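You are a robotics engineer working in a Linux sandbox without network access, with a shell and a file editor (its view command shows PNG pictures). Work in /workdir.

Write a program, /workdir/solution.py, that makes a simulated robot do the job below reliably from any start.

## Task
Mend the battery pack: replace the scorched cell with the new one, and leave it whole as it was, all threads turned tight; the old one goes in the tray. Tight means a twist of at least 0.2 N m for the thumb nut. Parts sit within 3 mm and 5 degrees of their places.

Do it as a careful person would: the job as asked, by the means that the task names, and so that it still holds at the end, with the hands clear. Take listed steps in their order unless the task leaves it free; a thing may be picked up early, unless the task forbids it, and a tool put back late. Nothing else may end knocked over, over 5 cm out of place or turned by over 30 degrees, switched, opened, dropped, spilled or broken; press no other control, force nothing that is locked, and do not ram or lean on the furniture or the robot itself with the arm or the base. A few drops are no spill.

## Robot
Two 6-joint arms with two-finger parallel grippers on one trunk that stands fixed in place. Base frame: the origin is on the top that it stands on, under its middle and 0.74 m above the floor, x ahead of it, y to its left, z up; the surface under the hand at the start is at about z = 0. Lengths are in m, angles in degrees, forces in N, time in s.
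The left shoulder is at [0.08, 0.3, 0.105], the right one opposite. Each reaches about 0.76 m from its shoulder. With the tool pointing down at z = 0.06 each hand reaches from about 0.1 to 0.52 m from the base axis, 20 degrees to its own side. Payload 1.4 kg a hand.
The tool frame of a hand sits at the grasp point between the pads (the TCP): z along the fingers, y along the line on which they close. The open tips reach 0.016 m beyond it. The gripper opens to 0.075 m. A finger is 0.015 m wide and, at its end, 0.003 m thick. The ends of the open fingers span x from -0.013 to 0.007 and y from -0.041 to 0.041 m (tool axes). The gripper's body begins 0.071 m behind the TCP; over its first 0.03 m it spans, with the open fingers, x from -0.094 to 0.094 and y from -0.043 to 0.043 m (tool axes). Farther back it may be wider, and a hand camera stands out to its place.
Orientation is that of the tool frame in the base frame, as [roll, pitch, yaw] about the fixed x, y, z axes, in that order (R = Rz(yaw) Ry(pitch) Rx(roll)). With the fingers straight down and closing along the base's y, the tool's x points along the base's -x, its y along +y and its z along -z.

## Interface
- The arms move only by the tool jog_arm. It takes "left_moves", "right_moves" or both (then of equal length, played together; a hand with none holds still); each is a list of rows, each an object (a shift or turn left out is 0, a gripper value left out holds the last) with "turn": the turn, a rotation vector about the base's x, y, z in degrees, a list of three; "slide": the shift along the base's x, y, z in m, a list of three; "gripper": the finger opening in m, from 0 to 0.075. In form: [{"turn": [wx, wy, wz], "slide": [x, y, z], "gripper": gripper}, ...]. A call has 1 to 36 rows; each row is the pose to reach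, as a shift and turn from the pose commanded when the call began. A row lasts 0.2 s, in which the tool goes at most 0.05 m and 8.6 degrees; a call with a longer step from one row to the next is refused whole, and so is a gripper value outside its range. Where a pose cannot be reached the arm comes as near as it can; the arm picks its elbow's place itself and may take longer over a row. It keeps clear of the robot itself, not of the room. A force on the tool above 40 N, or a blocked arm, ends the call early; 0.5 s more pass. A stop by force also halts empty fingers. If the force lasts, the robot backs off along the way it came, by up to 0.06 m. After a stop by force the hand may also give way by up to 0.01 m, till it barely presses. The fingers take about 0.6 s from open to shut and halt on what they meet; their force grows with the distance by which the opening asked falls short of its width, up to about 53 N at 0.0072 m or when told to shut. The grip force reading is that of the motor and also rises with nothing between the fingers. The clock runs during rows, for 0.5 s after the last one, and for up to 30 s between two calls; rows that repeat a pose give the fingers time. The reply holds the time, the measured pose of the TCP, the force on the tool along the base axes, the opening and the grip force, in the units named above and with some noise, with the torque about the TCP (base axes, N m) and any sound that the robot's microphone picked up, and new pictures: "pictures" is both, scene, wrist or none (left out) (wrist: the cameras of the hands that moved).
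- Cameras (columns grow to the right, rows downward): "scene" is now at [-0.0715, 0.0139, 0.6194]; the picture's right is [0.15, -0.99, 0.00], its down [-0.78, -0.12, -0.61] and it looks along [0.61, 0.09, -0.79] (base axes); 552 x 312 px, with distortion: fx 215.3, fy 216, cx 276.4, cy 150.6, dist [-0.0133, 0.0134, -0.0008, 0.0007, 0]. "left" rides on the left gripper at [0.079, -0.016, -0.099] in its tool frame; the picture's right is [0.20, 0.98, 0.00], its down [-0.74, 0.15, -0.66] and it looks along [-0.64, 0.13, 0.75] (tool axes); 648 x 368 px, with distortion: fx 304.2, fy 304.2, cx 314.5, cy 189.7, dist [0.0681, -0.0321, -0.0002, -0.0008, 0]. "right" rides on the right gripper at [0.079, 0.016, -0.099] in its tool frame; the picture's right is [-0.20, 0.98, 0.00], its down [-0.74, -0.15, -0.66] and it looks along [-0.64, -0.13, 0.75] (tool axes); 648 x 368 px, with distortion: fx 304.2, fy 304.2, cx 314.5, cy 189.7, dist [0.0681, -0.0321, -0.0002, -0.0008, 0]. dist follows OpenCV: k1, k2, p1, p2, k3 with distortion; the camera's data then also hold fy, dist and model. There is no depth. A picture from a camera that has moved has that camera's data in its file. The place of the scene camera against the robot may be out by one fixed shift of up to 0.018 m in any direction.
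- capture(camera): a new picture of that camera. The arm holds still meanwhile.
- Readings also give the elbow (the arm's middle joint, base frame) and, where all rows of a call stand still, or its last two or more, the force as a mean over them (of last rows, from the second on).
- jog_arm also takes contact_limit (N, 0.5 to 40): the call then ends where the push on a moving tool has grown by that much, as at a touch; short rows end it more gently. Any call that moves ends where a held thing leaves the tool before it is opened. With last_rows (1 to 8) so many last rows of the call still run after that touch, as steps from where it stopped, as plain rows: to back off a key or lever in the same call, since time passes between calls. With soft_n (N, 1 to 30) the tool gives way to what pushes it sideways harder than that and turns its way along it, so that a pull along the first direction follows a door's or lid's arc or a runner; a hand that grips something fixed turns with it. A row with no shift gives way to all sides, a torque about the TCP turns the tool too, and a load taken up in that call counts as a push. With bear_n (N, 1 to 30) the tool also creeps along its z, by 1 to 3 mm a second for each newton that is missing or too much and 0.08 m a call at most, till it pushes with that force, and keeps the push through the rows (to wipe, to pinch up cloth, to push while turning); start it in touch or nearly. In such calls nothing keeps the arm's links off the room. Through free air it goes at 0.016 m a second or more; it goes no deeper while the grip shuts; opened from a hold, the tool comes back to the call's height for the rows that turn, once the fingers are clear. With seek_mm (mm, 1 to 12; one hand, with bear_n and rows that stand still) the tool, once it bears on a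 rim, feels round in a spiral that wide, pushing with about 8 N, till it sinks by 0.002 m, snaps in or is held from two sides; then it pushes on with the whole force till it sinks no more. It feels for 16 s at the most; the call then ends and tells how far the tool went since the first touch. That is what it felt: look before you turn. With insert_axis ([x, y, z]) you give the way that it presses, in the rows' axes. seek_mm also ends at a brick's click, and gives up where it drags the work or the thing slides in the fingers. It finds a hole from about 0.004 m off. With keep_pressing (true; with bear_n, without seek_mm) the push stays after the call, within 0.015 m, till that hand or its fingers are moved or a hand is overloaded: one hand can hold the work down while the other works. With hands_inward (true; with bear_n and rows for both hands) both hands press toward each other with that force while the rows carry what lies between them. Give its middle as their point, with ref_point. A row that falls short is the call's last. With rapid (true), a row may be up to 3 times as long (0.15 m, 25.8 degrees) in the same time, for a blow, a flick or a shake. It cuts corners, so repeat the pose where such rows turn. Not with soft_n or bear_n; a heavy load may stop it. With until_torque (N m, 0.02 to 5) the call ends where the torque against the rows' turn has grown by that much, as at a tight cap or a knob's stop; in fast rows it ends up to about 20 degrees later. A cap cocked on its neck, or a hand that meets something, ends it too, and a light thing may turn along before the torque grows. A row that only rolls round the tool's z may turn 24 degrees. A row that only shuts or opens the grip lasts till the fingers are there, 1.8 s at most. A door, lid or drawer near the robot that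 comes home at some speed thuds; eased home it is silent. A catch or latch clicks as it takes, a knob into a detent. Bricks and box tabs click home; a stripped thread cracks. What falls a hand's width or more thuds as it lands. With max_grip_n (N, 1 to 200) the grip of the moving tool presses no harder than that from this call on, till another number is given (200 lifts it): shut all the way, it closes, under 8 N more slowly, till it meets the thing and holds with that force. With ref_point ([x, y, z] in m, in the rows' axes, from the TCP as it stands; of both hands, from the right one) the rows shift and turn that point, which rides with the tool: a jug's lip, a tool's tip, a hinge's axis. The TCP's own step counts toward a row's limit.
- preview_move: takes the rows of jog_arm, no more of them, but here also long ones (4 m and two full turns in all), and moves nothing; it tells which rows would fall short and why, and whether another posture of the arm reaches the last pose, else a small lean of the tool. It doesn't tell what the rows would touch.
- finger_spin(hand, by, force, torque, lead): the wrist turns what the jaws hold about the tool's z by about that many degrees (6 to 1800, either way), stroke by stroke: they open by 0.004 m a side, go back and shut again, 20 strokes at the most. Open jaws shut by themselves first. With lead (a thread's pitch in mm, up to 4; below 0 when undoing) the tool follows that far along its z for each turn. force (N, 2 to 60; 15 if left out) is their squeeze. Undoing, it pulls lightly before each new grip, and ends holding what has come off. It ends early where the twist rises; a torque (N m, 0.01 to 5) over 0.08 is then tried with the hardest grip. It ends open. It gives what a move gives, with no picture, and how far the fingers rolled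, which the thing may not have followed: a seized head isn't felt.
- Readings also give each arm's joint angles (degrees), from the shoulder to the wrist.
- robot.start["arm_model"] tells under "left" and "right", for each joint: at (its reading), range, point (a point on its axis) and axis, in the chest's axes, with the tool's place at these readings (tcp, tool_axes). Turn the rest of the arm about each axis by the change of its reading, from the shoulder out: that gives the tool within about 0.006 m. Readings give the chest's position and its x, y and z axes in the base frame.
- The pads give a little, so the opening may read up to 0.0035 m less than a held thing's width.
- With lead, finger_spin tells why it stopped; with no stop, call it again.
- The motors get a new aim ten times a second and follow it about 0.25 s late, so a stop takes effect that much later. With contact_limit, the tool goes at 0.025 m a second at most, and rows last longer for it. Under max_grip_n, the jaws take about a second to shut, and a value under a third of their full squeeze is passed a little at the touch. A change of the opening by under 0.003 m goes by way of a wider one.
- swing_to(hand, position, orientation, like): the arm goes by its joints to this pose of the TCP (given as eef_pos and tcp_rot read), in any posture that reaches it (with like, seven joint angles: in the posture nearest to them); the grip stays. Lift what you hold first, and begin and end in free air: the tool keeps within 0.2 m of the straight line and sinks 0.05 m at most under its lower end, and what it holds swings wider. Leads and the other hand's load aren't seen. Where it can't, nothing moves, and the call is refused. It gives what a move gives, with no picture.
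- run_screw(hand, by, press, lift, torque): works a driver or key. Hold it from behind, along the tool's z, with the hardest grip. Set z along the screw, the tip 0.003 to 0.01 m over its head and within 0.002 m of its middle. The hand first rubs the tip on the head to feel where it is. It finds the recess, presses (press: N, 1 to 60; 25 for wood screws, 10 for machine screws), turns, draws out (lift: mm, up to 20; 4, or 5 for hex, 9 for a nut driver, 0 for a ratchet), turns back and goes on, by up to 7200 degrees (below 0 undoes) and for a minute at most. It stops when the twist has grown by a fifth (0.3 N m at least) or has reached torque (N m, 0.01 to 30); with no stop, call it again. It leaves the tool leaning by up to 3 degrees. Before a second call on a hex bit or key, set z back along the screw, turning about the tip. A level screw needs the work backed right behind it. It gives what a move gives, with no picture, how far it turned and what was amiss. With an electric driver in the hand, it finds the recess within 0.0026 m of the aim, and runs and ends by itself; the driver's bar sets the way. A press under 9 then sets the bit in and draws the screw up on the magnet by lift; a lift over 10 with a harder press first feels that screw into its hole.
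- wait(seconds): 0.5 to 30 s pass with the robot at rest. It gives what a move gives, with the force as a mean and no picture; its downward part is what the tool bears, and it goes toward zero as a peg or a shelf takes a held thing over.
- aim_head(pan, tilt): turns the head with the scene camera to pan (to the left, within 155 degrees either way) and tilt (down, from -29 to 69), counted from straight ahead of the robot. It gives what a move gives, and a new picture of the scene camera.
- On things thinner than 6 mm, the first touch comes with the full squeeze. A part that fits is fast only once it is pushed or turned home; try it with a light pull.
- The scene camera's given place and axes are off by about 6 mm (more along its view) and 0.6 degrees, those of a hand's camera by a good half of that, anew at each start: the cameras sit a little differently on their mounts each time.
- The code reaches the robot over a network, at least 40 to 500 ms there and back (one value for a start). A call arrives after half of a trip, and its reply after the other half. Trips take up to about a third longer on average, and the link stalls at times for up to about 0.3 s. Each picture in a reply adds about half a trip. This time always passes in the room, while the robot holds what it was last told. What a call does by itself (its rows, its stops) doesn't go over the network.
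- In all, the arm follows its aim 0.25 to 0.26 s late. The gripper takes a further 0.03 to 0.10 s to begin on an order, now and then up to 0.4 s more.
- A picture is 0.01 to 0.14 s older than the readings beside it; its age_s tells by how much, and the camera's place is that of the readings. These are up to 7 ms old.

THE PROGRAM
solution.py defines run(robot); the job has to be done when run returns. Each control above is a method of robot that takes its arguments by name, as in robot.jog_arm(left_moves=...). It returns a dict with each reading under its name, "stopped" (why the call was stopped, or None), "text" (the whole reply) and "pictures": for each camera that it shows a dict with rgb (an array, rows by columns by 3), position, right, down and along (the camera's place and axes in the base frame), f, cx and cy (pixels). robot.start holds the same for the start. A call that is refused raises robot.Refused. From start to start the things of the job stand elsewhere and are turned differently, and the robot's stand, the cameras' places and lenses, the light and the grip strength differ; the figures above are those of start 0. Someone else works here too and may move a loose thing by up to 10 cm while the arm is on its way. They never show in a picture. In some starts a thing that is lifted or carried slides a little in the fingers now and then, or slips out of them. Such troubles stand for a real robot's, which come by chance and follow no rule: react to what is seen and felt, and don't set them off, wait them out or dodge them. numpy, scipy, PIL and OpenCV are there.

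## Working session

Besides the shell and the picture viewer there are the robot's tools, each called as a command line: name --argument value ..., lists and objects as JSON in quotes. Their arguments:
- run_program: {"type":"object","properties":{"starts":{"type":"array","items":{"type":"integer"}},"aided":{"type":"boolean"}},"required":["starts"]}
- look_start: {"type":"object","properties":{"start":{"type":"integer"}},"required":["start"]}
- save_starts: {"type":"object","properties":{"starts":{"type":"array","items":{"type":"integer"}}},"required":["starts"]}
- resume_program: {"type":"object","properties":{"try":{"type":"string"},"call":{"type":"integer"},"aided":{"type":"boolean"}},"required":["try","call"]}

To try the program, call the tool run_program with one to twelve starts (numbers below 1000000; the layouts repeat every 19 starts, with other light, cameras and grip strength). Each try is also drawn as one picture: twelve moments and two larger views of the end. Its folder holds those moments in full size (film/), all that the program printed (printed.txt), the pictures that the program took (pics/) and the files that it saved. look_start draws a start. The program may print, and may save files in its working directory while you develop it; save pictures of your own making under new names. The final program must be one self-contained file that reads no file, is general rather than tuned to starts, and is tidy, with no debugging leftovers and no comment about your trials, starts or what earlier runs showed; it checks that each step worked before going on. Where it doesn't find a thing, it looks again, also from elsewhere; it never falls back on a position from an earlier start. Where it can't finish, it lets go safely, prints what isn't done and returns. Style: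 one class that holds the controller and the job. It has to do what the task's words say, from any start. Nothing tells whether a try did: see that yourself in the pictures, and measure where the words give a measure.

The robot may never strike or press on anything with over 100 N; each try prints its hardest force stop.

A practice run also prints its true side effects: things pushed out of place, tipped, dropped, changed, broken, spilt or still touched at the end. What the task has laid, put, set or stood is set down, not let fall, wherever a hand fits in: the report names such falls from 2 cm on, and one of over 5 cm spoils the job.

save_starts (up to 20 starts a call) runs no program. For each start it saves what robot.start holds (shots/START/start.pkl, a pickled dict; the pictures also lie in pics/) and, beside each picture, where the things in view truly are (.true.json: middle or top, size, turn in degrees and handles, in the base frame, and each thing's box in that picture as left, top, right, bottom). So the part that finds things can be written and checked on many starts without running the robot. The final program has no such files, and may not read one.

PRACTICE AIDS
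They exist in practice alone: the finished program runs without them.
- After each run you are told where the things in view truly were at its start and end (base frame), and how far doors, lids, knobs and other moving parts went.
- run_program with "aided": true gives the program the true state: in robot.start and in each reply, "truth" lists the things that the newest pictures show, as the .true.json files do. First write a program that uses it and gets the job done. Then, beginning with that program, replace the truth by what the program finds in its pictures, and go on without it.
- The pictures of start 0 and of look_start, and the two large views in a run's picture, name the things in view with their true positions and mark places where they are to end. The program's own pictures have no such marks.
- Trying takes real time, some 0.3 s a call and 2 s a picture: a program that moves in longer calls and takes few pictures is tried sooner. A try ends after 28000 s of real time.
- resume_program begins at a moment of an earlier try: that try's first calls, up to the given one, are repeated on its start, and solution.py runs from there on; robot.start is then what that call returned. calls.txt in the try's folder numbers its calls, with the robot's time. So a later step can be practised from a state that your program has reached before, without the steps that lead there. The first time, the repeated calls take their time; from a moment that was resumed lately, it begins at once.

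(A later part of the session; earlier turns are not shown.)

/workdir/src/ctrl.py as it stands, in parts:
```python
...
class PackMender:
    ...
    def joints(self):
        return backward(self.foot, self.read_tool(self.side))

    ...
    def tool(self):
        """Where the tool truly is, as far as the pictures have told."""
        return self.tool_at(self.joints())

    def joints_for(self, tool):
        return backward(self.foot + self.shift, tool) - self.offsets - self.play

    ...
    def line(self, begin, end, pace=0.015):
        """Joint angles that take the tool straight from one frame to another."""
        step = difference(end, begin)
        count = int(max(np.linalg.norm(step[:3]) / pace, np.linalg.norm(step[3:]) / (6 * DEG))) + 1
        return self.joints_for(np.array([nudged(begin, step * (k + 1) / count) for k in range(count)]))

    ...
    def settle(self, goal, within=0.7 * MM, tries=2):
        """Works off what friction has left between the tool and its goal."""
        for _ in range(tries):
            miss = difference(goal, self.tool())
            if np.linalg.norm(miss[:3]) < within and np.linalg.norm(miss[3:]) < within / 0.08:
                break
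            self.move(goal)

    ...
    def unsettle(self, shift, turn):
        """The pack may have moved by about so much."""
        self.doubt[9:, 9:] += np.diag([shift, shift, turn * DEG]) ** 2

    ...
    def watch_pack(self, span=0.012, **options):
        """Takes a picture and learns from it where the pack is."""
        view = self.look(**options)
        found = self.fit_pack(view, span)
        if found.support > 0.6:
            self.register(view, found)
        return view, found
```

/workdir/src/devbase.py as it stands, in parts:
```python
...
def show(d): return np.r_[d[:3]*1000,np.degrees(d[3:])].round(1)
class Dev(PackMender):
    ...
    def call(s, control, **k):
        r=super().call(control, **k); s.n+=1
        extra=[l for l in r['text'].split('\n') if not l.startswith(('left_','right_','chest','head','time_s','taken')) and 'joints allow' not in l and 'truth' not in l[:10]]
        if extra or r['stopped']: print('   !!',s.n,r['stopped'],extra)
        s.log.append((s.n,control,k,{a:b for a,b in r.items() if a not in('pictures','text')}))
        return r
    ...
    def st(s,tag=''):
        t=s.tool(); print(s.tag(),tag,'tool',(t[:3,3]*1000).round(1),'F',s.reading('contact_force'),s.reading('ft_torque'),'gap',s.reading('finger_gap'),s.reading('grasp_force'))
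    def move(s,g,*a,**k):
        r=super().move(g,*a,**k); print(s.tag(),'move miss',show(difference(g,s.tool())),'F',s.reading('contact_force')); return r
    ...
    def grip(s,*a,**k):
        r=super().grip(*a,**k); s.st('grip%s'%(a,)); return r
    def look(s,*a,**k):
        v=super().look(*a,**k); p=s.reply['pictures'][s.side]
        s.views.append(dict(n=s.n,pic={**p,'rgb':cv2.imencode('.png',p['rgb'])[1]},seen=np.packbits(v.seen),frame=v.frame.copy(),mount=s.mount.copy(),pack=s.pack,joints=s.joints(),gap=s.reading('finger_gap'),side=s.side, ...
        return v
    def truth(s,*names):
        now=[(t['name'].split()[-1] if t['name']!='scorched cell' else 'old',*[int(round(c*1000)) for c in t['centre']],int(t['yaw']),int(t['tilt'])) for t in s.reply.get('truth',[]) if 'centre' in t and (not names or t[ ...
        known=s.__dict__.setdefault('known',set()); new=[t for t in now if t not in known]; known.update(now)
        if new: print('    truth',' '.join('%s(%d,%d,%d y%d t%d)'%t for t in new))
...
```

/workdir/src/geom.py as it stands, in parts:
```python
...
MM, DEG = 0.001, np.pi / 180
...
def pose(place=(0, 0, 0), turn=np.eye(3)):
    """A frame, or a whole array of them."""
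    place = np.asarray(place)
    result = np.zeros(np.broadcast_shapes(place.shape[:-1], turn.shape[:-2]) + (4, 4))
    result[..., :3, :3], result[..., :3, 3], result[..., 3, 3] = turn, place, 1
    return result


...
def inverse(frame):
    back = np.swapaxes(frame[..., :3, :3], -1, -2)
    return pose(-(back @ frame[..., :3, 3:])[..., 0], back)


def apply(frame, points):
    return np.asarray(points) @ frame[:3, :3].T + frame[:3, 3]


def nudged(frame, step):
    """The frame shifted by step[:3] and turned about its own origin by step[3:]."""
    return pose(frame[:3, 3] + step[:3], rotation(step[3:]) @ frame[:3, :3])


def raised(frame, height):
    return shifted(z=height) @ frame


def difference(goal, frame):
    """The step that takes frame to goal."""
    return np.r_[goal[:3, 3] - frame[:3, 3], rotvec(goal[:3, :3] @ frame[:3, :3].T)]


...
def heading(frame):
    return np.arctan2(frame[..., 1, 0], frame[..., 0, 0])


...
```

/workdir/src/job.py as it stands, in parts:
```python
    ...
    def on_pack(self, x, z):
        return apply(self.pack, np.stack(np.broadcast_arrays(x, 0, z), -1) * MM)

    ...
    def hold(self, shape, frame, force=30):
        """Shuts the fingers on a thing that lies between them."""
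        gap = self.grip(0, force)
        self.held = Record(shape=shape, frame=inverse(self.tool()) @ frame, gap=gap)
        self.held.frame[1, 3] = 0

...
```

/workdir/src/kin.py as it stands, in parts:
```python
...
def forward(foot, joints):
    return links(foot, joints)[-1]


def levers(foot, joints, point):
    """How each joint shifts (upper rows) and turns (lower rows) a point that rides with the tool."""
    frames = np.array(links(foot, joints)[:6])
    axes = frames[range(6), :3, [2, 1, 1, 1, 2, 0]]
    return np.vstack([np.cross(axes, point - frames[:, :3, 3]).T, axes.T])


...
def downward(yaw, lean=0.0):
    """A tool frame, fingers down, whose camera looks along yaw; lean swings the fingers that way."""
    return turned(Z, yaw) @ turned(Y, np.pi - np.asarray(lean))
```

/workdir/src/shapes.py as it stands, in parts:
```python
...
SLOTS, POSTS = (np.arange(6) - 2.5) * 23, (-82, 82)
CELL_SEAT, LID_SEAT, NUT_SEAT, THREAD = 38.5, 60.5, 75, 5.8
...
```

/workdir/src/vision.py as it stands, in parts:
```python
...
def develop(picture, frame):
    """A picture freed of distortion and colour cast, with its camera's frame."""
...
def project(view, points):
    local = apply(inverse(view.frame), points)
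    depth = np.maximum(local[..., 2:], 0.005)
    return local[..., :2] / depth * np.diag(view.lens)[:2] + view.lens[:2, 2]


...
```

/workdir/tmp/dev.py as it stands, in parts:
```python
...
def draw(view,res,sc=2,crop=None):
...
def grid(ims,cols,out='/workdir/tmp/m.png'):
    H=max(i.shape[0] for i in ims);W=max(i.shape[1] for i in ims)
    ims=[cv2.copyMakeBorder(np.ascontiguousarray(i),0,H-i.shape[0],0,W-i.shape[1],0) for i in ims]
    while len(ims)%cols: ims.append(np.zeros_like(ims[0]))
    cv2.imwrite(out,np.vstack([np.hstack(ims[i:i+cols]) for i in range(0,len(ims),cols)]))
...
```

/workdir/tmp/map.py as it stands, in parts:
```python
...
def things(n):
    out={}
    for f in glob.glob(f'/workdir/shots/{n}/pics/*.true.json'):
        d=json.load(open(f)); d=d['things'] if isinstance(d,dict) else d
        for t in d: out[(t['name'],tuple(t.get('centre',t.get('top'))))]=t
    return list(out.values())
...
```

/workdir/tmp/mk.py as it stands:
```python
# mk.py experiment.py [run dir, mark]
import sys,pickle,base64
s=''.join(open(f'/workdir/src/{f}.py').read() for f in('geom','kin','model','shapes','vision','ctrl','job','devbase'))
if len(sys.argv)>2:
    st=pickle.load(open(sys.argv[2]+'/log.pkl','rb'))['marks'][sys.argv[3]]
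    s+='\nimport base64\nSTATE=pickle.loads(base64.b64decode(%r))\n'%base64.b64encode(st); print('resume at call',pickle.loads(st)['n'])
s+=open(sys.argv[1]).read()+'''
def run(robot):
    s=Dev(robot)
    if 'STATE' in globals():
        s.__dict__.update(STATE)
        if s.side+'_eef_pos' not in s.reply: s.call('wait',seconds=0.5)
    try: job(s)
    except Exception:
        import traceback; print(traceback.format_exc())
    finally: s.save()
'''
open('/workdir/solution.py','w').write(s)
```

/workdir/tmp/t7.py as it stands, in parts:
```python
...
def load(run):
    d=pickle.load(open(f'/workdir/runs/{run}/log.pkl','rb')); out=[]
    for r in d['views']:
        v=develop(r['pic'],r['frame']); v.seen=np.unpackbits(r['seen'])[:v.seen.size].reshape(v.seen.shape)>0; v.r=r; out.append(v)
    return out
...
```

```bash
cd /workdir; cut -c1-200 runs/011_start15/printed.txt | head -52; cat runs/011_start15/calls.txt | head -3
```

```text
#29 t=76 r=3 grip(0.036,) tool [ 248.9 -160.3   98. ] F [-0.6, -1.1, -0.6] [0.0, 0.01, -0.02] gap 0.0362 0.1
#30 t=76 r=4 pack 0.94 300 [ 1.2  0.6 -0.2  0.4 -0.2  0.5] off [-0.2  0.1  2.3 -1.9 -2.8] play [ 0.2  0.2 -0.1  0.1 -0.   0.3] at [ 307.4 -218.6] -45.3
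#31 t=79 r=6 move miss [-0.7 -0.3 -1.  -0.1  0.1 -0. ] F [0.9, 0.1, 0.4]
#32 t=80 r=8 move miss [ 0.8  0.8  1.2  0.2 -0.2 -0.2] F [-0.7, 0.2, -0.4]
#33 t=82 r=10 move miss [-1.3 -0.2 -1.2 -0.3  0.1  0.3] F [0.0, -0.6, -1.2]
#34 t=83 r=13 grip(0, 200) tool [ 250.6 -160.1   99.2] F [-0.4, 1.0, -0.8] [-0.02, -0.03, 0.02] gap 0.0234 59.2
#35 t=84 r=18 gripped tool [ 250.6 -160.1   99.2] F [0.0, -0.3, 0.6] [0.07, 0.01, -0.02] gap 0.0234 59.7
    truth base(305,-223,47 y-45 t0) nut(247,-164,83 y-55 t0) nut(362,-281,83 y-45 t0)
down 4 moved [ 0.1 -0.1 -0.1  0.  -0.  -0.1] F [ 0.6   0.9   5.5  -0.12  0.1  -0.03] 
     lag [ 0.03  0.06  0.84 -0.9   0.   -0.07] tau [ 0.05 -0.99 -1.57 -0.16 -0.19 -0.02]
down 8 moved [-0.5  0.2 -0.4  0.2 -0.2  0.1] F [ 1.    1.3   7.6  -0.24  0.3  -0.02] 
     lag [-0.13  0.51  1.32 -1.53  0.   -0.04] tau [ 0.08 -1.2  -2.05 -0.11 -0.21 -0.05]
down 12 moved [-0.5  0.2 -0.6  0.2 -0.2  0.1] F [ 0.4   1.2  10.7  -0.28  0.45 -0.02] 
     lag [-0.13  0.61  2.11 -2.42  0.   -0.04] tau [ 0.14 -1.71 -2.62  0.1  -0.18 -0.03]
down 16 moved [-0.7 -0.1 -0.7  0.4 -0.6  0.1] F [-0.6   1.7  14.5  -0.37  0.53  0.  ] 
     lag [-0.27  1.19  2.51 -2.99  0.21 -0.18] tau [ 0.39 -2.38 -3.44  0.22 -0.15 -0.05]
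down 20 moved [-0.8 -0.2 -0.9  0.5 -0.9  0.1] F [-0.2   2.5  16.9  -0.43  0.47  0.  ] 
     lag [-0.35  1.64  3.   -3.63  0.32 -0.27] tau [ 0.48 -2.87 -4.32 -0.04 -0.29 -0.1 ]
down 16 moved [-0.7 -0.2 -0.8  0.5 -0.9  0.1] F [-0.2   1.   12.7  -0.28  0.45  0.  ] 
     lag [-0.33  1.49  2.22 -2.7   0.32 -0.25] tau [ 0.21 -2.12 -3.04  0.17 -0.21 -0.04]
down 12 moved [-0.7 -0.1 -0.6  0.5 -0.9  0.2] F [-0.7   0.    8.4  -0.2   0.33 -0.02] 
     lag [-0.35  1.37  1.45 -1.81  0.31 -0.16] tau [ 0.08 -1.37 -1.75  0.35 -0.13  0.03]
down 8 moved [-0.6 -0.2 -0.5  0.5 -0.9  0.1] F [-1.5  -1.8   5.   -0.12  0.27  0.01] 
     lag [-0.31  1.24  0.65 -0.89  0.32 -0.23] tau [-0.11 -0.76 -0.45  0.76 -0.1   0.09]
down 4 moved [-0.3 -0.1 -0.4  0.3 -0.7  0.1] F [-1.8  -1.1   2.4  -0.05  0.16 -0.01] 
     lag [-0.27  0.81  0.11 -0.22  0.31 -0.18] tau [ 0.04 -0.35  0.04  0.6   0.09  0.1 ]
down 0 moved [ 0.  -0.2 -0.3  0.1 -0.6  0.1] F [-2.1  -2.   -0.1   0.13  0.   -0.04] 
     lag [-0.27  0.51 -0.55  0.55  0.41 -0.17] tau [-0.11 -0.07  0.69  0.6   0.12  0.17]
    truth nut(247,-165,83 y-55 t0) nut(363,-281,83 y-45 t0)
#48 t=100 r=69 grip(0.036,) tool [ 250.2 -160.5   98.9] F [-1.5, -0.4, -0.8] [0.04, -0.03, 0.02] gap 0.0363 0.1
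#49 t=100 r=71 pack 0.94 377 [-0.3  0.5 -0.2 -0.2  0.2 -0.2] off [-0.2  0.1  2.3 -1.9 -2.8] play [-0.  -0.   0.  -0.1 -0.   0.1] at [ 308.3 -218.1] -45.6
#50 t=104 r=73 move miss [-0.6 -1.2  0.1 -0.1 -0.1 -0.3] F [-0.8, -1.3, 0.1]
#51 t=105 r=74 move miss [ 1.2  0.6  1.3  0.2 -0.3 -0.1] F [0.7, 2.7, 0.5]
#52 t=106 r=75 move miss [ 0.5  0.1  0.3  0.  -0.1  0.1] F [1.6, 1.8, -0.6]
#53 t=108 r=77 grip(0, 200) tool [ 250.9 -160.1   97.7] F [-0.4, 1.4, -0.3] [-0.11, 0.0, -0.02] gap 0.0238 60.0
#53 t=108 r=77 gripped tool [ 250.9 -160.1   97.7] F [-0.4, 1.4, -0.3] [-0.11, 0.0, -0.02] gap 0.0238 60.0
#54 t=116 r=99 bear 15 torque 0.2 tool [ 246.3 -168.4   95.4] F [0.6, -1.5, 17.8] [0.3, 0.17, 0.17] gap 0.0238 60.0
   moved [ -4.6  -8.4  -2.3  -0.5  -1.2 -57.8]
    truth base(258,-255,47 y-79 t0) nut(242,-174,83 y-112 t0) nut(274,-335,83 y-79 t0)
#56 t=118 r=108 grip(0.036,) tool [ 248.5 -166.5   89.1] F [-2.6, -2.0, 10.0] [-0.29, -0.06, 0.08] gap 0.0366 0.5
#57 t=118 r=114 PACK POOR 0.10 91 [-4.5 -6.7 -4.5  2.8 -0.3 -0.5]
#58 t=125 r=158 move miss [ 2.2  9.   7.6  4.3 -1.6  1.6] F [-2.3, -3.4, 2.8]
#59 t=127 r=163 move miss [ -6.8 -16.1   7.2  -3.4   0.6  -0.5] F [1.7, 0.7, 0.4]
#60 t=128 r=164 move miss [ 1.4 -1.4  0.3 -0.7 -0.5 -0.2] F [1.4, 1.2, 1.1]
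#61 t=129 r=167 grip(0, 200) tool [ 250.  -158.2   97.7] F [-0.4, 1.4, 0.7] [-0.04, 0.0, 0.0] gap 0.0229 59.6
#61 t=129 r=167 gripped tool [ 250.  -158.2   97.7] F [-0.4, 1.4, 0.7] [-0.04, 0.0, 0.0] gap 0.0229 59.6
#62 t=137 r=188 bear 15 torque 0.3 tool [ 244.5 -168.    95.1] F [-0.4, -3.3, 16.8] [0.29, 0.09, 0.26] gap 0.0229 60.0
   moved [ -5.5  -9.8  -2.6  -1.   -1.3 -57.6]
    truth base(197,-252,47 y-116 t0) nut(234,-178,83 y-170 t0) nut(161,-325,83 y-116 t0)
#64 t=139 r=192 grip(0.036,) tool [ 251.3 -159.9   75.3] F [0.6, 0.1, 2.7] [-0.09, 0.03, 0.03] gap 0.0359 0.0
#65 t=139 r=197 PACK POOR 0.03 31 [-6.7 12.  -1.9  0.2 -0.3  2.1]
#66 t=146 r=205 move miss [ 1.3 -1.4  4.1 -0.1 -0.5  1. ] F [1.2, 0.8, 0.7]
1 0.1 s capture
2 2.8 s jog_arm
3 2.9 s capture
```

```bash
cd /workdir
python3 tmp/map.py | head
```

```text
0 pack scrap [0.415, 0.207, 0.004] [0.124, 0.094]
1 pack scrap [0.552, 0.297, 0.004] [0.124, 0.094]
2 pack scrap [0.304, 0.021, 0.004] [0.124, 0.094]
3 pack scrap [0.304, 0.021, 0.004] [0.124, 0.094]
4 pack scrap [0.331, -0.008, 0.004] [0.124, 0.094]
5 pack scrap [0.481, 0.085, 0.004] [0.124, 0.094]
6 pack scrap [0.304, 0.021, 0.004] [0.124, 0.094]
7 pack scrap [0.339, 0.057, 0.004] [0.124, 0.094]
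8 pack scrap [0.395, 0.078, 0.004] [0.124, 0.094]
9 pack scrap [0.313, -0.016, 0.004] [0.124, 0.094]
```

View /workdir/tmp/m.png

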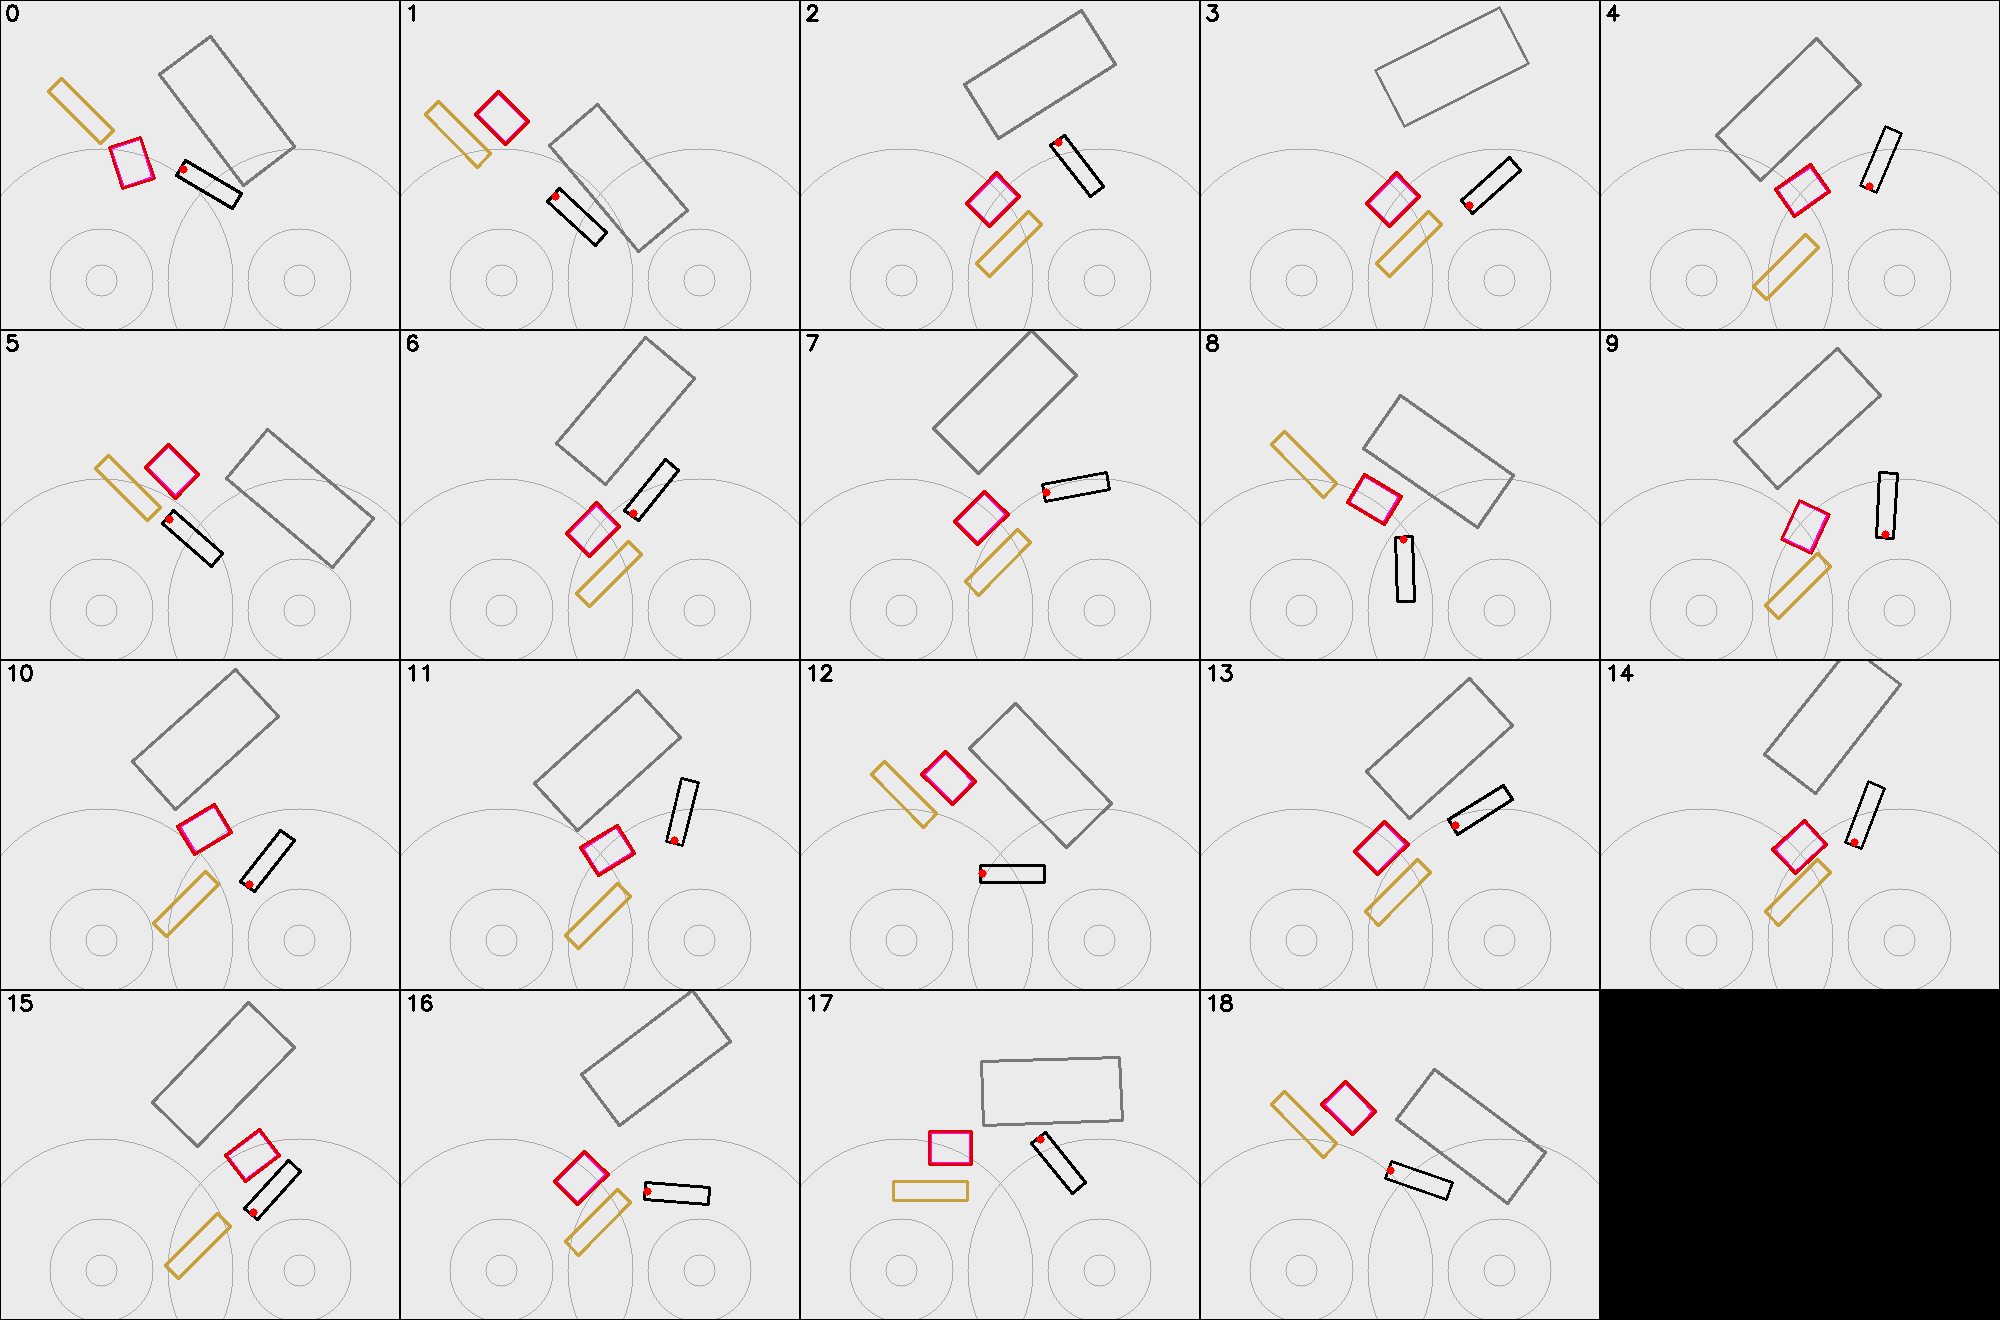

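```bash
cd /workdir; cat > tmp/e5.py <<'E'
K=np.array([80,80,80,10,10,10.])
def play(s,cmds,start,**k):
    t0=forward(s.foot,start)
    return s.call('jog_arm',**{s.side+'_moves':[dict(slide=list(r[:3]),turn=list(np.degrees(r[3:]))) for r in [difference(t,t0) for t in forward(s.foot,np.array(cmds))]]},**k)
def job(s):
    x=POSTS[0]
    s.grip(0.036); s.watch_pack()
    for F,inward,rel,steps in ((25,0.02,90,5),(25,0.02,0,4)):
        yaws=heading(s.pack)+(rel+35)*DEG+np.array([0,np.pi]); gs=pose(s.on_pack(x,NUT_SEAT+23))@downward(yaws)
        g=gs[np.argmin(abs(s.joints_for(gs)[:,5]+35*DEG))]
        s.move(raised(s.tool(),0.006)); s.move(raised(g,0.006)); s.watch_pack(); g[:3,3]=s.on_pack(x,NUT_SEAT+23); s.move(g); s.settle(g); s.grip(0,200); s.st('gripped'); print(np.degrees(s.joints())); s.look(); s.truth('thumb nut','pack base')
        t0=s.tool(); last=s.joints()
        def cmd(turn,share):
            t=nudged(t0,np.r_[0,0,0,0,0,-turn*DEG]); q=s.joints_for(t)
            return q+share*(levers(s.foot+s.shift,q+s.offsets,t0[:3,3]+s.pack[:3,0]*inward)[:3].T@[0,0,-F])/K
        c=[cmd(0,a) for a in (0.2,0.4,0.6,0.8,1,1,1,1)]; play(s,c,last); last=c[-1]; s.st('pressed'); print('   moved',show(difference(s.tool(),t0)),'lag',np.degrees(last-s.joints()))
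        for k in range(steps):
            c=[cmd(15*k+a,1) for a in (3,6,9,12,15,15,15,15)]; r=play(s,c,last); last=c[-1]; s.st('turn %d'%(15*k+15)); print('   moved',show(difference(s.tool(),t0)),'lag',np.degrees(last-s.joints()))
            if r['stopped']: return
            s.call('capture',camera='right'); s.truth('thumb nut','pack base')
        e=15*steps
        c=[cmd(e-3,1)]+[cmd(e-3,a) for a in (0.8,0.6,0.4,0.2,0,0)]; play(s,c,last); s.st('released'); s.grip(0.036); s.st('open'); s.unsettle(0.003,10); s.watch_pack(0.03); s.truth('thumb nut','pack base')
E
python3 tmp/mk.py tmp/e5.py runs/010_start15 light
```

```text
resume at call 28
```

resume_program --try "010_start15" --call 28 --aided true

```text
start 15: the program ran to its end; ended at 129 s after 42 calls; force stops 0; side effects: none; picture: runs/012_start15/film.png
truly, at the start (base frame, m): pack base middle [0.303, -0.221, 0.047], turned -42.0 degrees; cell middle [0.317, -0.057, 0.033], turned 15.0 degrees; cell spacer middle [0.303, -0.221, 0.067], turned -42.0 degrees; contact board middle [0.303, -0.221, 0.081], turned -42.0 degrees; thumb nut middle [0.243, -0.166, 0.083], turned -42.0 degrees; thumb nut middle [0.364, -0.276, 0.083], turned -42.0 degrees; pack scrap top [0.407, -0.159, 0.004], turned 127.0 degrees; tray middle [0.407, -0.159, 0.018], turned 127.0 degrees; cell holder middle [0.134, 0.007, 0.012], turned -45.0 degrees; leaflet middle [0.652, -0.07, 0.133], turned -44.0 degrees
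truly, at the end (base frame, m): pack base middle [0.253, -0.24, 0.047], turned -80.0 degrees; cell middle [0.243, -0.184, 0.038], turned -80.0 degrees; cell middle [0.247, -0.206, 0.038], turned -80.0 degrees; cell middle [0.251, -0.229, 0.038], turned -80.0 degrees; cell middle [0.317, -0.057, 0.033], turned 15.0 degrees; cell middle [0.259, -0.274, 0.038], turned -80.0 degrees; cell middle [0.263, -0.297, 0.038], turned -80.0 degrees; cell spacer middle [0.253, -0.24, 0.067], turned -80.0 degrees; contact board middle [0.253, -0.24, 0.081], turned -80.0 degrees; thumb nut middle [0.239, -0.159, 0.083], turned 178.0 degrees; thumb nut middle [0.267, -0.321, 0.083], turned -80.0 degrees; scorched cell middle [0.255, -0.252, 0.038], turned -80.0 degrees; pack scrap top [0.407, -0.159, 0.004], turned 127.0 degrees; tray middle [0.407, -0.159, 0.018], turned 127.0 degrees; cell holder middle [0.134, 0.007, 0.012], turned -45.0 degrees; leaflet middle [0.652, -0.07, 0.133], turned -44.0 degrees
 0.1  2.3 -1.9 -2.7] play [ 0.  -0.  -0.1  0.2 -0.  -0. ] at [ 306.3 -219.7] -45.7
#53 t=108 r=100 move miss [ 1.2  1.4  3.4  0.2 -0.5 -0.1] F [-0.4, 0.2, -0.6]
#54 t=110 r=101 move miss [ 0.7 -0.3  1.4  0.  -0.4 -0.3] F [0.8, 0.4, -0.8]
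#55 t=110 r=102 pack 0.90 303 [-0.1 -1.4  0.2 -0.1  0.1 -0.4] off [-0.2  0.1  2.3 -1.9 -2.7] play [ 0.2 -0.   0.   0.1 -0.  -0.1] at [ 306.5 -220.2] -45.9
#56 t=112 r=103 move miss [ 0.1 -0.3 -0.1  0.1  0.2 -0.2] F [-1.4, -0.6, -0.4]
#57 t=113 r=106 grip(0, 200) tool [ 249.4 -161.    98. ] F [0.0, 1.6, 0.8] [-0.05, 0.04, 0.03] gap 0.0237 60.1
#57 t=113 r=106 gripped tool [ 249.4 -161.    98. ] F [0.0, 1.6, 0.8] [-0.05, 0.04, 0.03] gap 0.0237 60.1
[ 28.96  -3.45 113.3   67.82   1.65  42.68]
    truth base(305,-224,47 y-46 t0)
#59 t=116 r=113 pressed tool [ 249.4 -160.9   95.9] F [1.3, -1.1, 25.1] [-0.28, 0.02, -0.04] gap 0.0237 60.3
   moved [ 0.   0.1 -2.1 -0.1  0.   0. ] lag [-0.07  3.56  3.62 -3.66 -1.19 -0.05]
#60 t=118 r=119 turn 15 tool [ 249.1 -161.5   95.5] F [3.2, 1.5, 23.9] [-0.42, 0.25, 0.39] gap 0.0237 60.5
   moved [ -0.3  -0.6  -2.4  -0.1  -0.  -12.2] lag [-0.3   3.31  3.9  -2.45 -2.17  2.5 ]
    truth base(303,-225,47 y-47 t0) nut(247,-165,83 y-139 t0)
#62 t=120 r=128 turn 30 tool [ 247.4 -160.7   95.7] F [-0.4, -1.0, 21.5] [0.02, -0.2, 0.29] gap 0.0237 59.9
   moved [ -2.1   0.3  -2.3  -0.3   0.5 -27.2] lag [-0.47  3.05  4.24 -1.54 -3.09  2.31]
    truth base(294,-230,47 y-53 t0) nut(245,-164,83 y-154 t0)
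#64 t=123 r=136 turn 45 tool [ 243.6 -159.1   95.5] F [0.4, -1.2, 22.0] [0.14, -0.24, 0.35] gap 0.0237 59.9
   moved [ -5.8   1.9  -2.5   0.    1.7 -42.3] lag [-0.23  3.08  4.12 -0.33 -4.74  2.53]
    truth base(274,-237,47 y-67 t0) nut(241,-162,83 y-168 t0)
#66 t=125 r=144 turn 60 tool [ 240.  -156.9   95.1] F [1.0, 0.2, 19.5] [0.08, -0.18, 0.33] gap 0.0237 59.5
   moved [ -9.5   4.1  -2.9   0.2   2.8 -57.1] lag [-0.26  3.28  3.89  1.21 -5.82  2.63]
    truth base(252,-240,47 y-80 t0) nut(238,-159,83 y178 t0)
#68 t=128 r=152 released tool [ 242.4 -156.4   97.3] F [-4.0, 1.0, -2.8] [0.24, 0.05, -0.04] gap 0.0237 59.9
#69 t=129 r=155 grip(0.036,) tool [ 247.1 -160.2   98. ] F [-2.4, 0.2, -2.3] [0.06, 0.02, 0.02] gap 0.0357 0.0
#69 t=129 r=155 open tool [ 247.1 -160.2   98. ] F [-2.4, 0.2, -2.3] [0.06, 0.02, 0.02] gap 0.0357 0.0
#70 t=129 r=158 PACK POOR 0.23 98 [-14.2  -0.4   0.3  -0.3  -0.2  -6.2]
    truth base(253,-240,47 y-80 t0) nut(239,-159,83 y178 t0) nut(267,-321,83 y-80 t0)
#70 t=129 r=158 MARK end
```

```bash
cd /workdir; cut -c1-200 runs/012_start15/printed.txt | grep -v 'move miss'| head -42
```

```text
#29 t=76 r=2 grip(0.036,) tool [ 248.9 -160.3   98. ] F [-0.6, -1.1, -0.6] [0.0, 0.01, -0.02] gap 0.0362 0.1
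#30 t=76 r=3 pack 0.95 302 [ 1.3  0.6 -0.2  0.5 -0.3  0.5] off [-0.2  0.1  2.3 -1.9 -2.8] play [ 0.2  0.2 -0.1  0.2 -0.   0.2] at [ 307.4 -218.6] -45.2
#33 t=82 r=10 pack 0.84 600 [-1.3 -1.2 -0.2 -0.2  0.4 -0.4] off [-0.2  0.1  2.2 -1.9 -2.7] play [ 0.2 -0.1  0.1 -0.1 -0.1 -0.1] at [ 307.4 -218.9] -45.5
#37 t=88 r=34 grip(0, 200) tool [ 250.6 -160.5   99.5] F [-0.7, 0.0, 4.3] [-0.04, 0.14, 0.01] gap 0.0229 59.9
#37 t=88 r=34 gripped tool [ 250.6 -160.5   99.5] F [-0.7, 0.0, 4.3] [-0.04, 0.14, 0.01] gap 0.0229 59.9
[ 42.71  -3.09 112.55  68.08   1.9  -34.06]
    truth base(305,-223,47 y-45 t0) nut(247,-166,83 y-55 t0)
#39 t=90 r=43 pressed tool [ 249.4 -158.2   96. ] F [0.0, -0.7, 27.5] [-0.39, -0.1, -0.01] gap 0.0229 60.2
   moved [-1.2  2.3 -3.5  0.1  0.6  0.2] lag [-0.26  3.12  3.58 -4.27  6.05 -0.03]
#40 t=93 r=51 turn 15 tool [ 250.2 -158.6   95. ] F [-0.7, -2.8, 26.3] [-0.27, -0.15, 0.12] gap 0.0229 59.5
   moved [ -0.5   1.9  -4.6  -0.    0.7 -13. ] lag [-0.35  3.05  3.33 -4.78  4.84  1.7 ]
    truth nut(247,-165,83 y-68 t0)
#42 t=95 r=60 turn 30 tool [ 250.3 -159.2   95.4] F [-1.0, -2.1, 23.8] [-0.18, -0.17, 0.16] gap 0.0229 60.0
   moved [ -0.4   1.3  -4.1   0.2   0.8 -28.1] lag [-0.09  3.25  3.24 -5.07  3.29  1.87]
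    truth nut(247,-165,83 y-83 t0) nut(363,-281,83 y-45 t0)
#44 t=98 r=69 turn 45 tool [ 250.4 -159.7   95.5] F [-1.9, -1.1, 24.8] [-0.4, -0.25, 0.24] gap 0.0229 60.4
   moved [ -0.2   0.8  -4.    0.3   0.8 -43. ] lag [ 0.02  3.39  3.13 -4.97  1.85  2.08]
    truth nut(247,-165,83 y-98 t0)
#46 t=100 r=79 turn 60 tool [ 249.8 -160.1   96.1] F [1.6, -0.4, 27.2] [-0.2, -0.06, 0.28] gap 0.0229 60.3
   moved [ -0.8   0.4  -3.5   0.2   0.9 -57.6] lag [-0.03  3.44  3.21 -4.86  0.49  2.42]
    truth nut(247,-165,83 y-112 t0) nut(363,-282,83 y-45 t0)
#48 t=103 r=88 turn 75 tool [ 249.2 -161.1   95.3] F [1.5, -0.4, 27.1] [-0.43, 0.1, 0.31] gap 0.0229 59.5
   moved [ -1.4  -0.6  -4.2  -0.2   0.9 -72.5] lag [ 0.07  3.32  3.16 -4.31 -0.76  2.6 ]
    truth base(305,-224,47 y-45 t0) nut(247,-165,83 y-127 t0) nut(362,-282,83 y-45 t0)
#50 t=105 r=96 released tool [ 249.8 -160.    98.4] F [1.1, -0.9, 3.0] [-0.16, 0.04, 0.01] gap 0.0229 60.3
#51 t=106 r=98 grip(0.036,) tool [ 249.8 -160.    98.3] F [1.2, -1.0, 0.8] [0.0, 0.07, 0.02] gap 0.0361 0.1
#51 t=106 r=98 open tool [ 249.8 -160.    98.3] F [1.2, -1.0, 0.8] [0.0, 0.07, 0.02] gap 0.0361 0.1
#52 t=106 r=99 pack 0.92 607 [-0.3  0.6 -0.5  0.1 -0.3 -0. ] off [-0.2  0.1  2.3 -1.9 -2.7] play [ 0.  -0.  -0.1  0.2 -0.  -0. ] at [ 306.3 -219.7] -45.7
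#55 t=110 r=102 pack 0.90 303 [-0.1 -1.4  0.2 -0.1  0.1 -0.4] off [-0.2  0.1  2.3 -1.9 -2.7] play [ 0.2 -0.   0.   0.1 -0.  -0.1] at [ 306.5 -220.2] -45.9
#57 t=113 r=106 grip(0, 200) tool [ 249.4 -161.    98. ] F [0.0, 1.6, 0.8] [-0.05, 0.04, 0.03] gap 0.0237 60.1
#57 t=113 r=106 gripped tool [ 249.4 -161.    98. ] F [0.0, 1.6, 0.8] [-0.05, 0.04, 0.03] gap 0.0237 60.1
[ 28.96  -3.45 113.3   67.82   1.65  42.68]
    truth base(305,-224,47 y-46 t0)
#59 t=116 r=113 pressed tool [ 249.4 -160.9   95.9] F [1.3, -1.1, 25.1] [-0.28, 0.02, -0.04] gap 0.0237 60.3
   moved [ 0.   0.1 -2.1 -0.1  0.   0. ] lag [-0.07  3.56  3.62 -3.66 -1.19 -0.05]
#60 t=118 r=119 turn 15 tool [ 249.1 -161.5   95.5] F [3.2, 1.5, 23.9] [-0.42, 0.25, 0.39] gap 0.0237 60.5
   moved [ -0.3  -0.6  -2.4  -0.1  -0.  -12.2] lag [-0.3   3.31  3.9  -2.45 -2.17  2.5 ]
    truth base(303,-225,47 y-47 t0) nut(247,-165,83 y-139 t0)
#62 t=120 r=128 turn 30 tool [ 247.4 -160.7   95.7] F [-0.4, -1.0, 21.5] [0.02, -0.2, 0.29] gap 0.0237 59.9
   moved [ -2.1   0.3  -2.3  -0.3   0.5 -27.2] lag [-0.47  3.05  4.24 -1.54 -3.09  2.31]
    truth base(294,-230,47 y-53 t0) nut(245,-164,83 y-154 t0)
#64 t=123 r=136 turn 45 tool [ 243.6 -159.1   95.5] F [0.4, -1.2, 22.0] [0.14, -0.24, 0.35] gap 0.0237 59.9
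```

```bash
cd /workdir
cat >> tmp/dev.py <<'E'
def load(run):
    L=pickle.load(open(f'/workdir/runs/{run}/log.pkl','rb')); out={}
    for v in L['views']:
        p=dict(v['pic']); p['rgb']=cv2.imdecode(p['rgb'],1); w=develop(p,v['frame']); w.seen=np.unpackbits(v['seen'])[:w.seen.size].reshape(w.seen.shape)>0
        w.raw=p['rgb']; w.__dict__.update({k:x for k,x in v.items() if k not in('pic','seen','frame')}); out[v['n']]=w
    return out,L
def plain(v,sc=1): 
    im=draw(v,[],sc).copy(); cv2.putText(im,str(v.n),(5,20),0,0.7,(255,255,0),2); return im
E
python3 - <<'E'
exec(open('/workdir/tmp/dev.py').read())
V,L=load('010_start16'); print(list(V))
ks=[k for k in V if k>=86]; print(ks)
grid([plain(V[k]) for k in ks[-15:]],3)
E
```

```text
[1, 3, 5, 7, 13, 16, 19, 22, 25, 28, 31, 34, 37, 41, 46, 49, 55, 58, 61, 64, 67, 70, 73, 76, 79, 83, 89, 92, 94, 97, 99, 101, 103, 105, 110, 112, 114, 116, 118, 121]
[89, 92, 94, 97, 99, 101, 103, 105, 110, 112, 114, 116, 118, 121]
```

View /workdir/tmp/m.png

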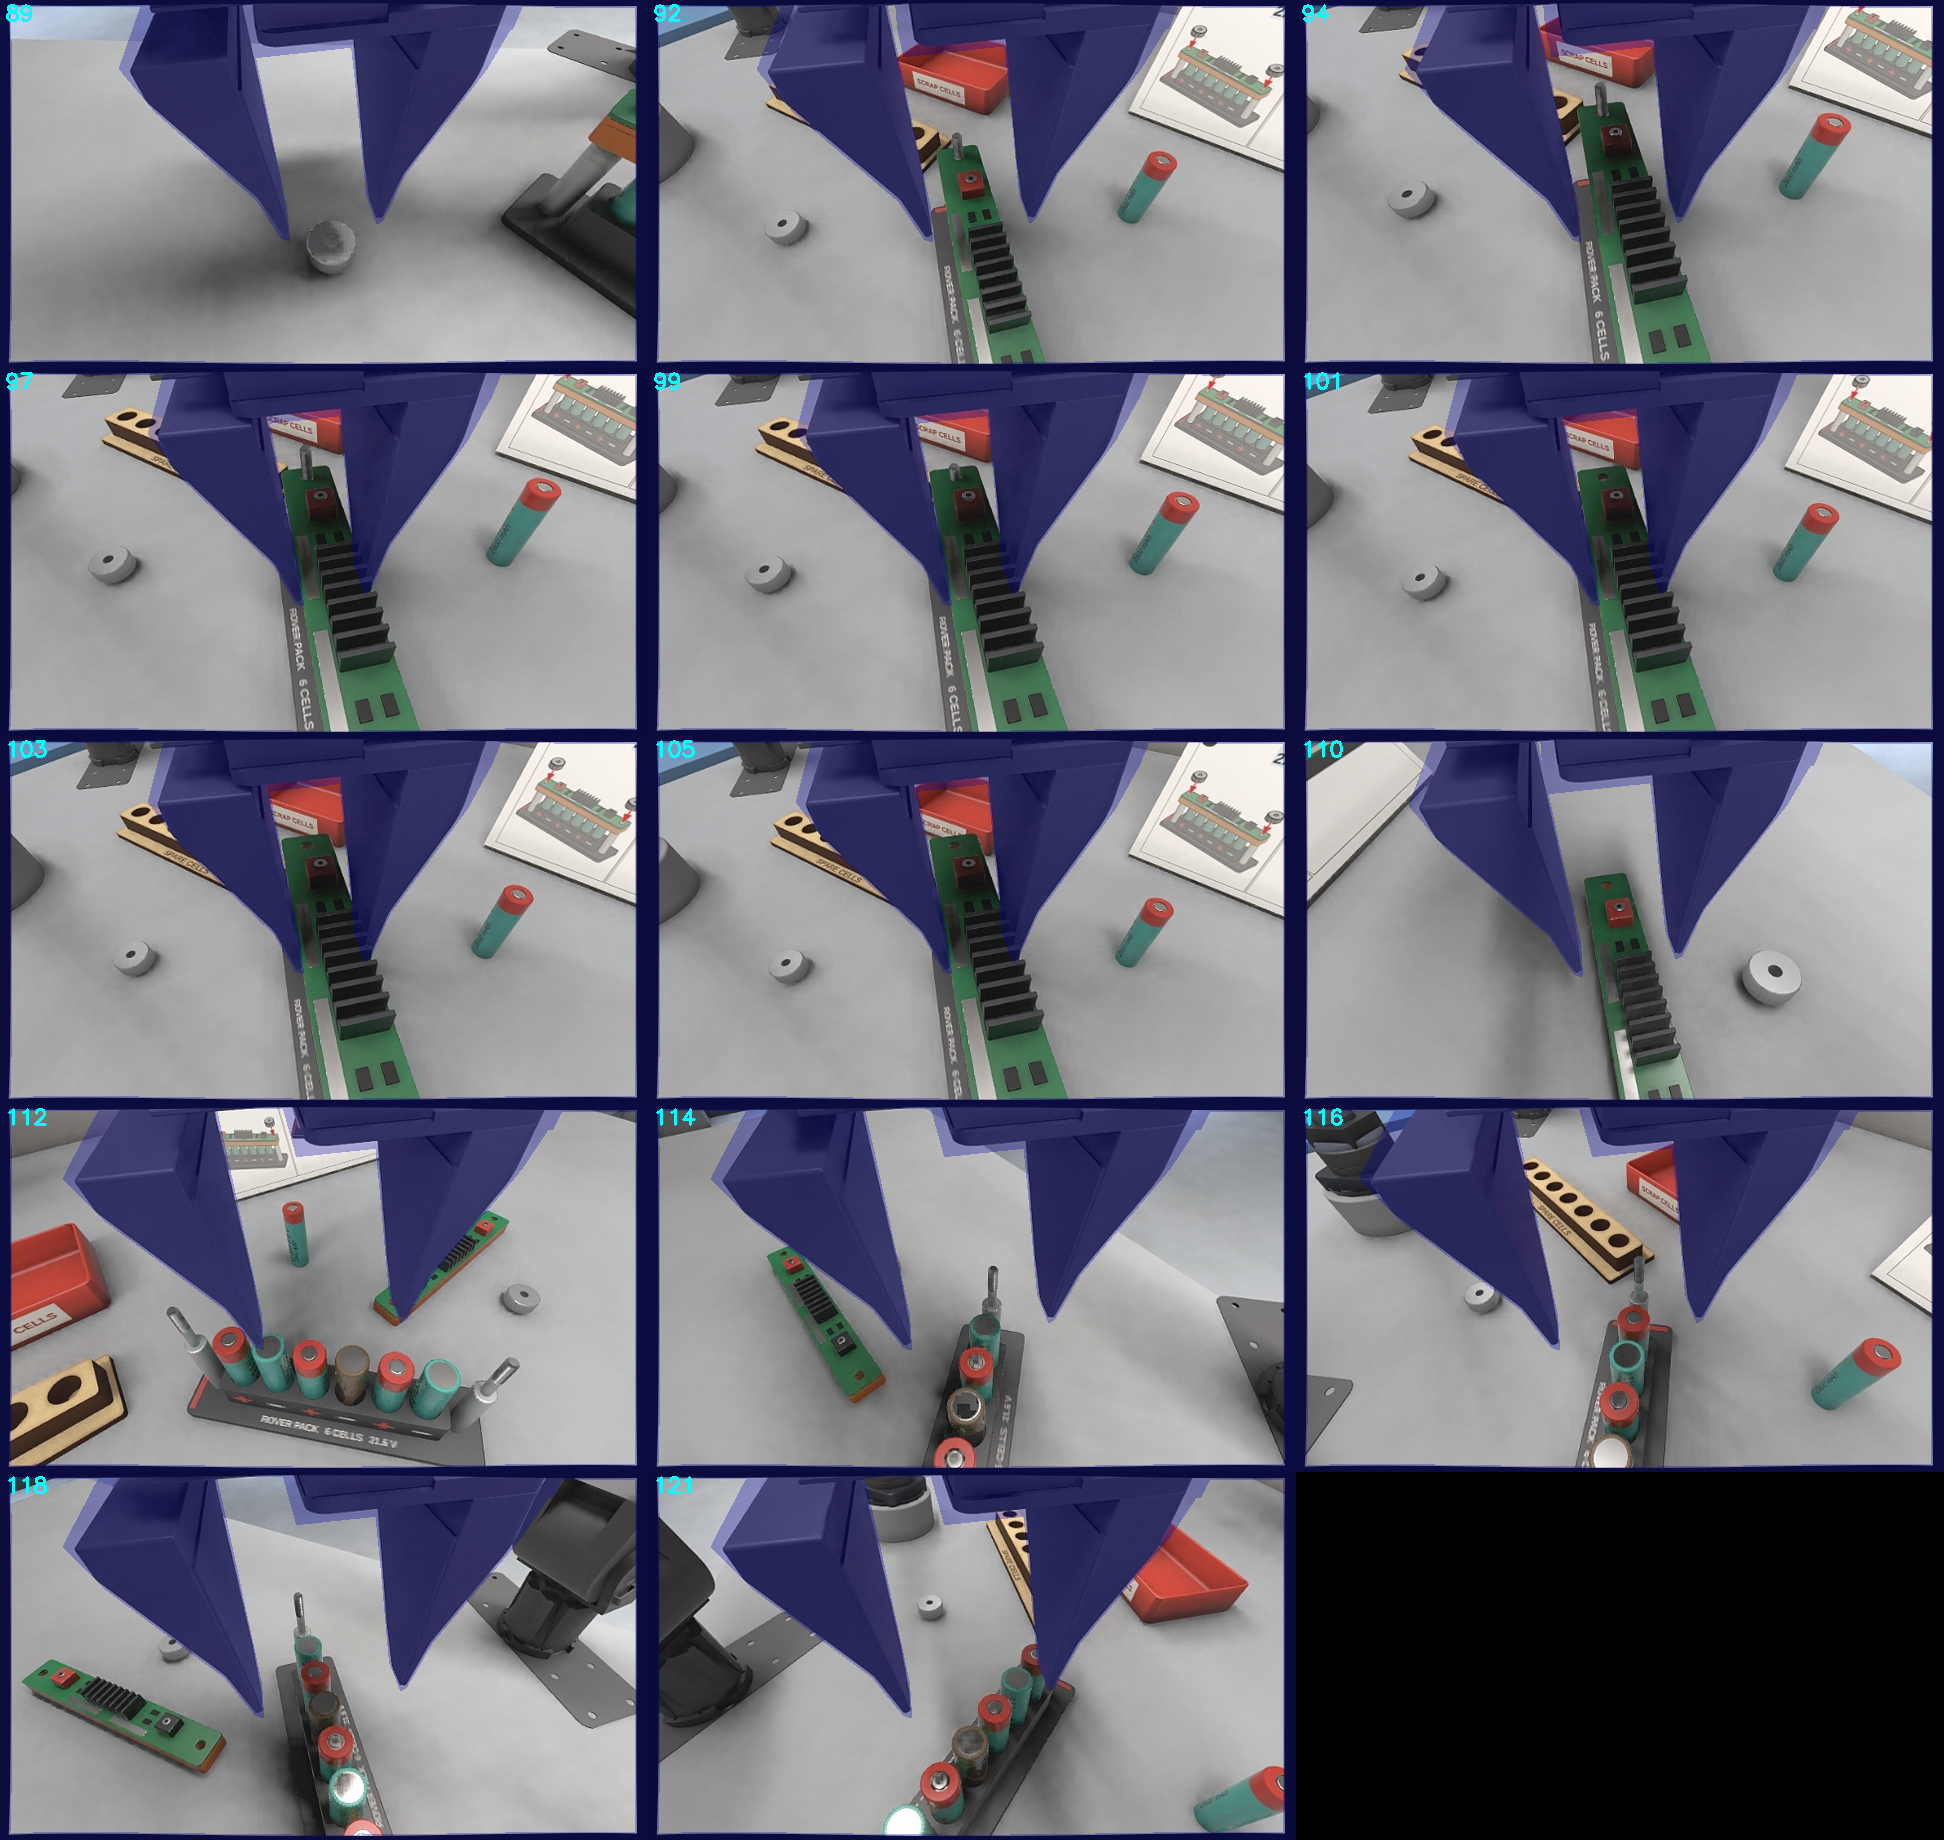

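```bash
cd /workdir; cat >> tmp/dev.py <<'E'
def crop(v,point,half=40,sc=6,res=()):
    c=np.rint(project(v,np.array([point]))[0]).astype(int); im=draw(v,res,sc)[::-1,::-1]
    im=cv2.copyMakeBorder(np.ascontiguousarray(im),*[half*sc]*4,0); c=c.clip(0,[647,367])
    o=np.ascontiguousarray(im[c[1]*sc:(c[1]+2*half)*sc,c[0]*sc:(c[0]+2*half)*sc][::-1,::-1])
    d=apply(inverse(v.frame),point)[2]; cv2.line(o,(10,30),(10+int(0.01/d*v.lens[0,0]*sc),30),(255,255,0),2); cv2.putText(o,str(v.n),(5,20),0,0.6,(255,255,0),1); return o
E
python3 - <<'E'
exec(open('/workdir/tmp/dev.py').read())
V,L=load('010_start16')
P=lambda k,x,z:apply(V[k].pack,[x*MM,0,z*MM])
ims=[crop(V[112],P(112,82,80)),crop(V[112],P(112,-82,80)),crop(V[114],P(114,82,80)),crop(V[94],P(94,-82,85)),crop(V[101],P(101,-82,95)),crop(V[99],P(99,-82,90)),
 crop(V[110],apply(V[110].things['lid'].frame,[-.082,0,.0145])),crop(V[114],apply(V[114].things['lid'].frame,[.082,0,.0145])),crop(V[110],V[110].things['nut 1'].frame[:3,3]+[0,0,.01]),crop(V[112],P(112,11,45),40),crop(V[41],P(41,-82,105)),crop(V[83],P(83,82,105))]
grid(ims,4)
E
```

```text
(no output)
```

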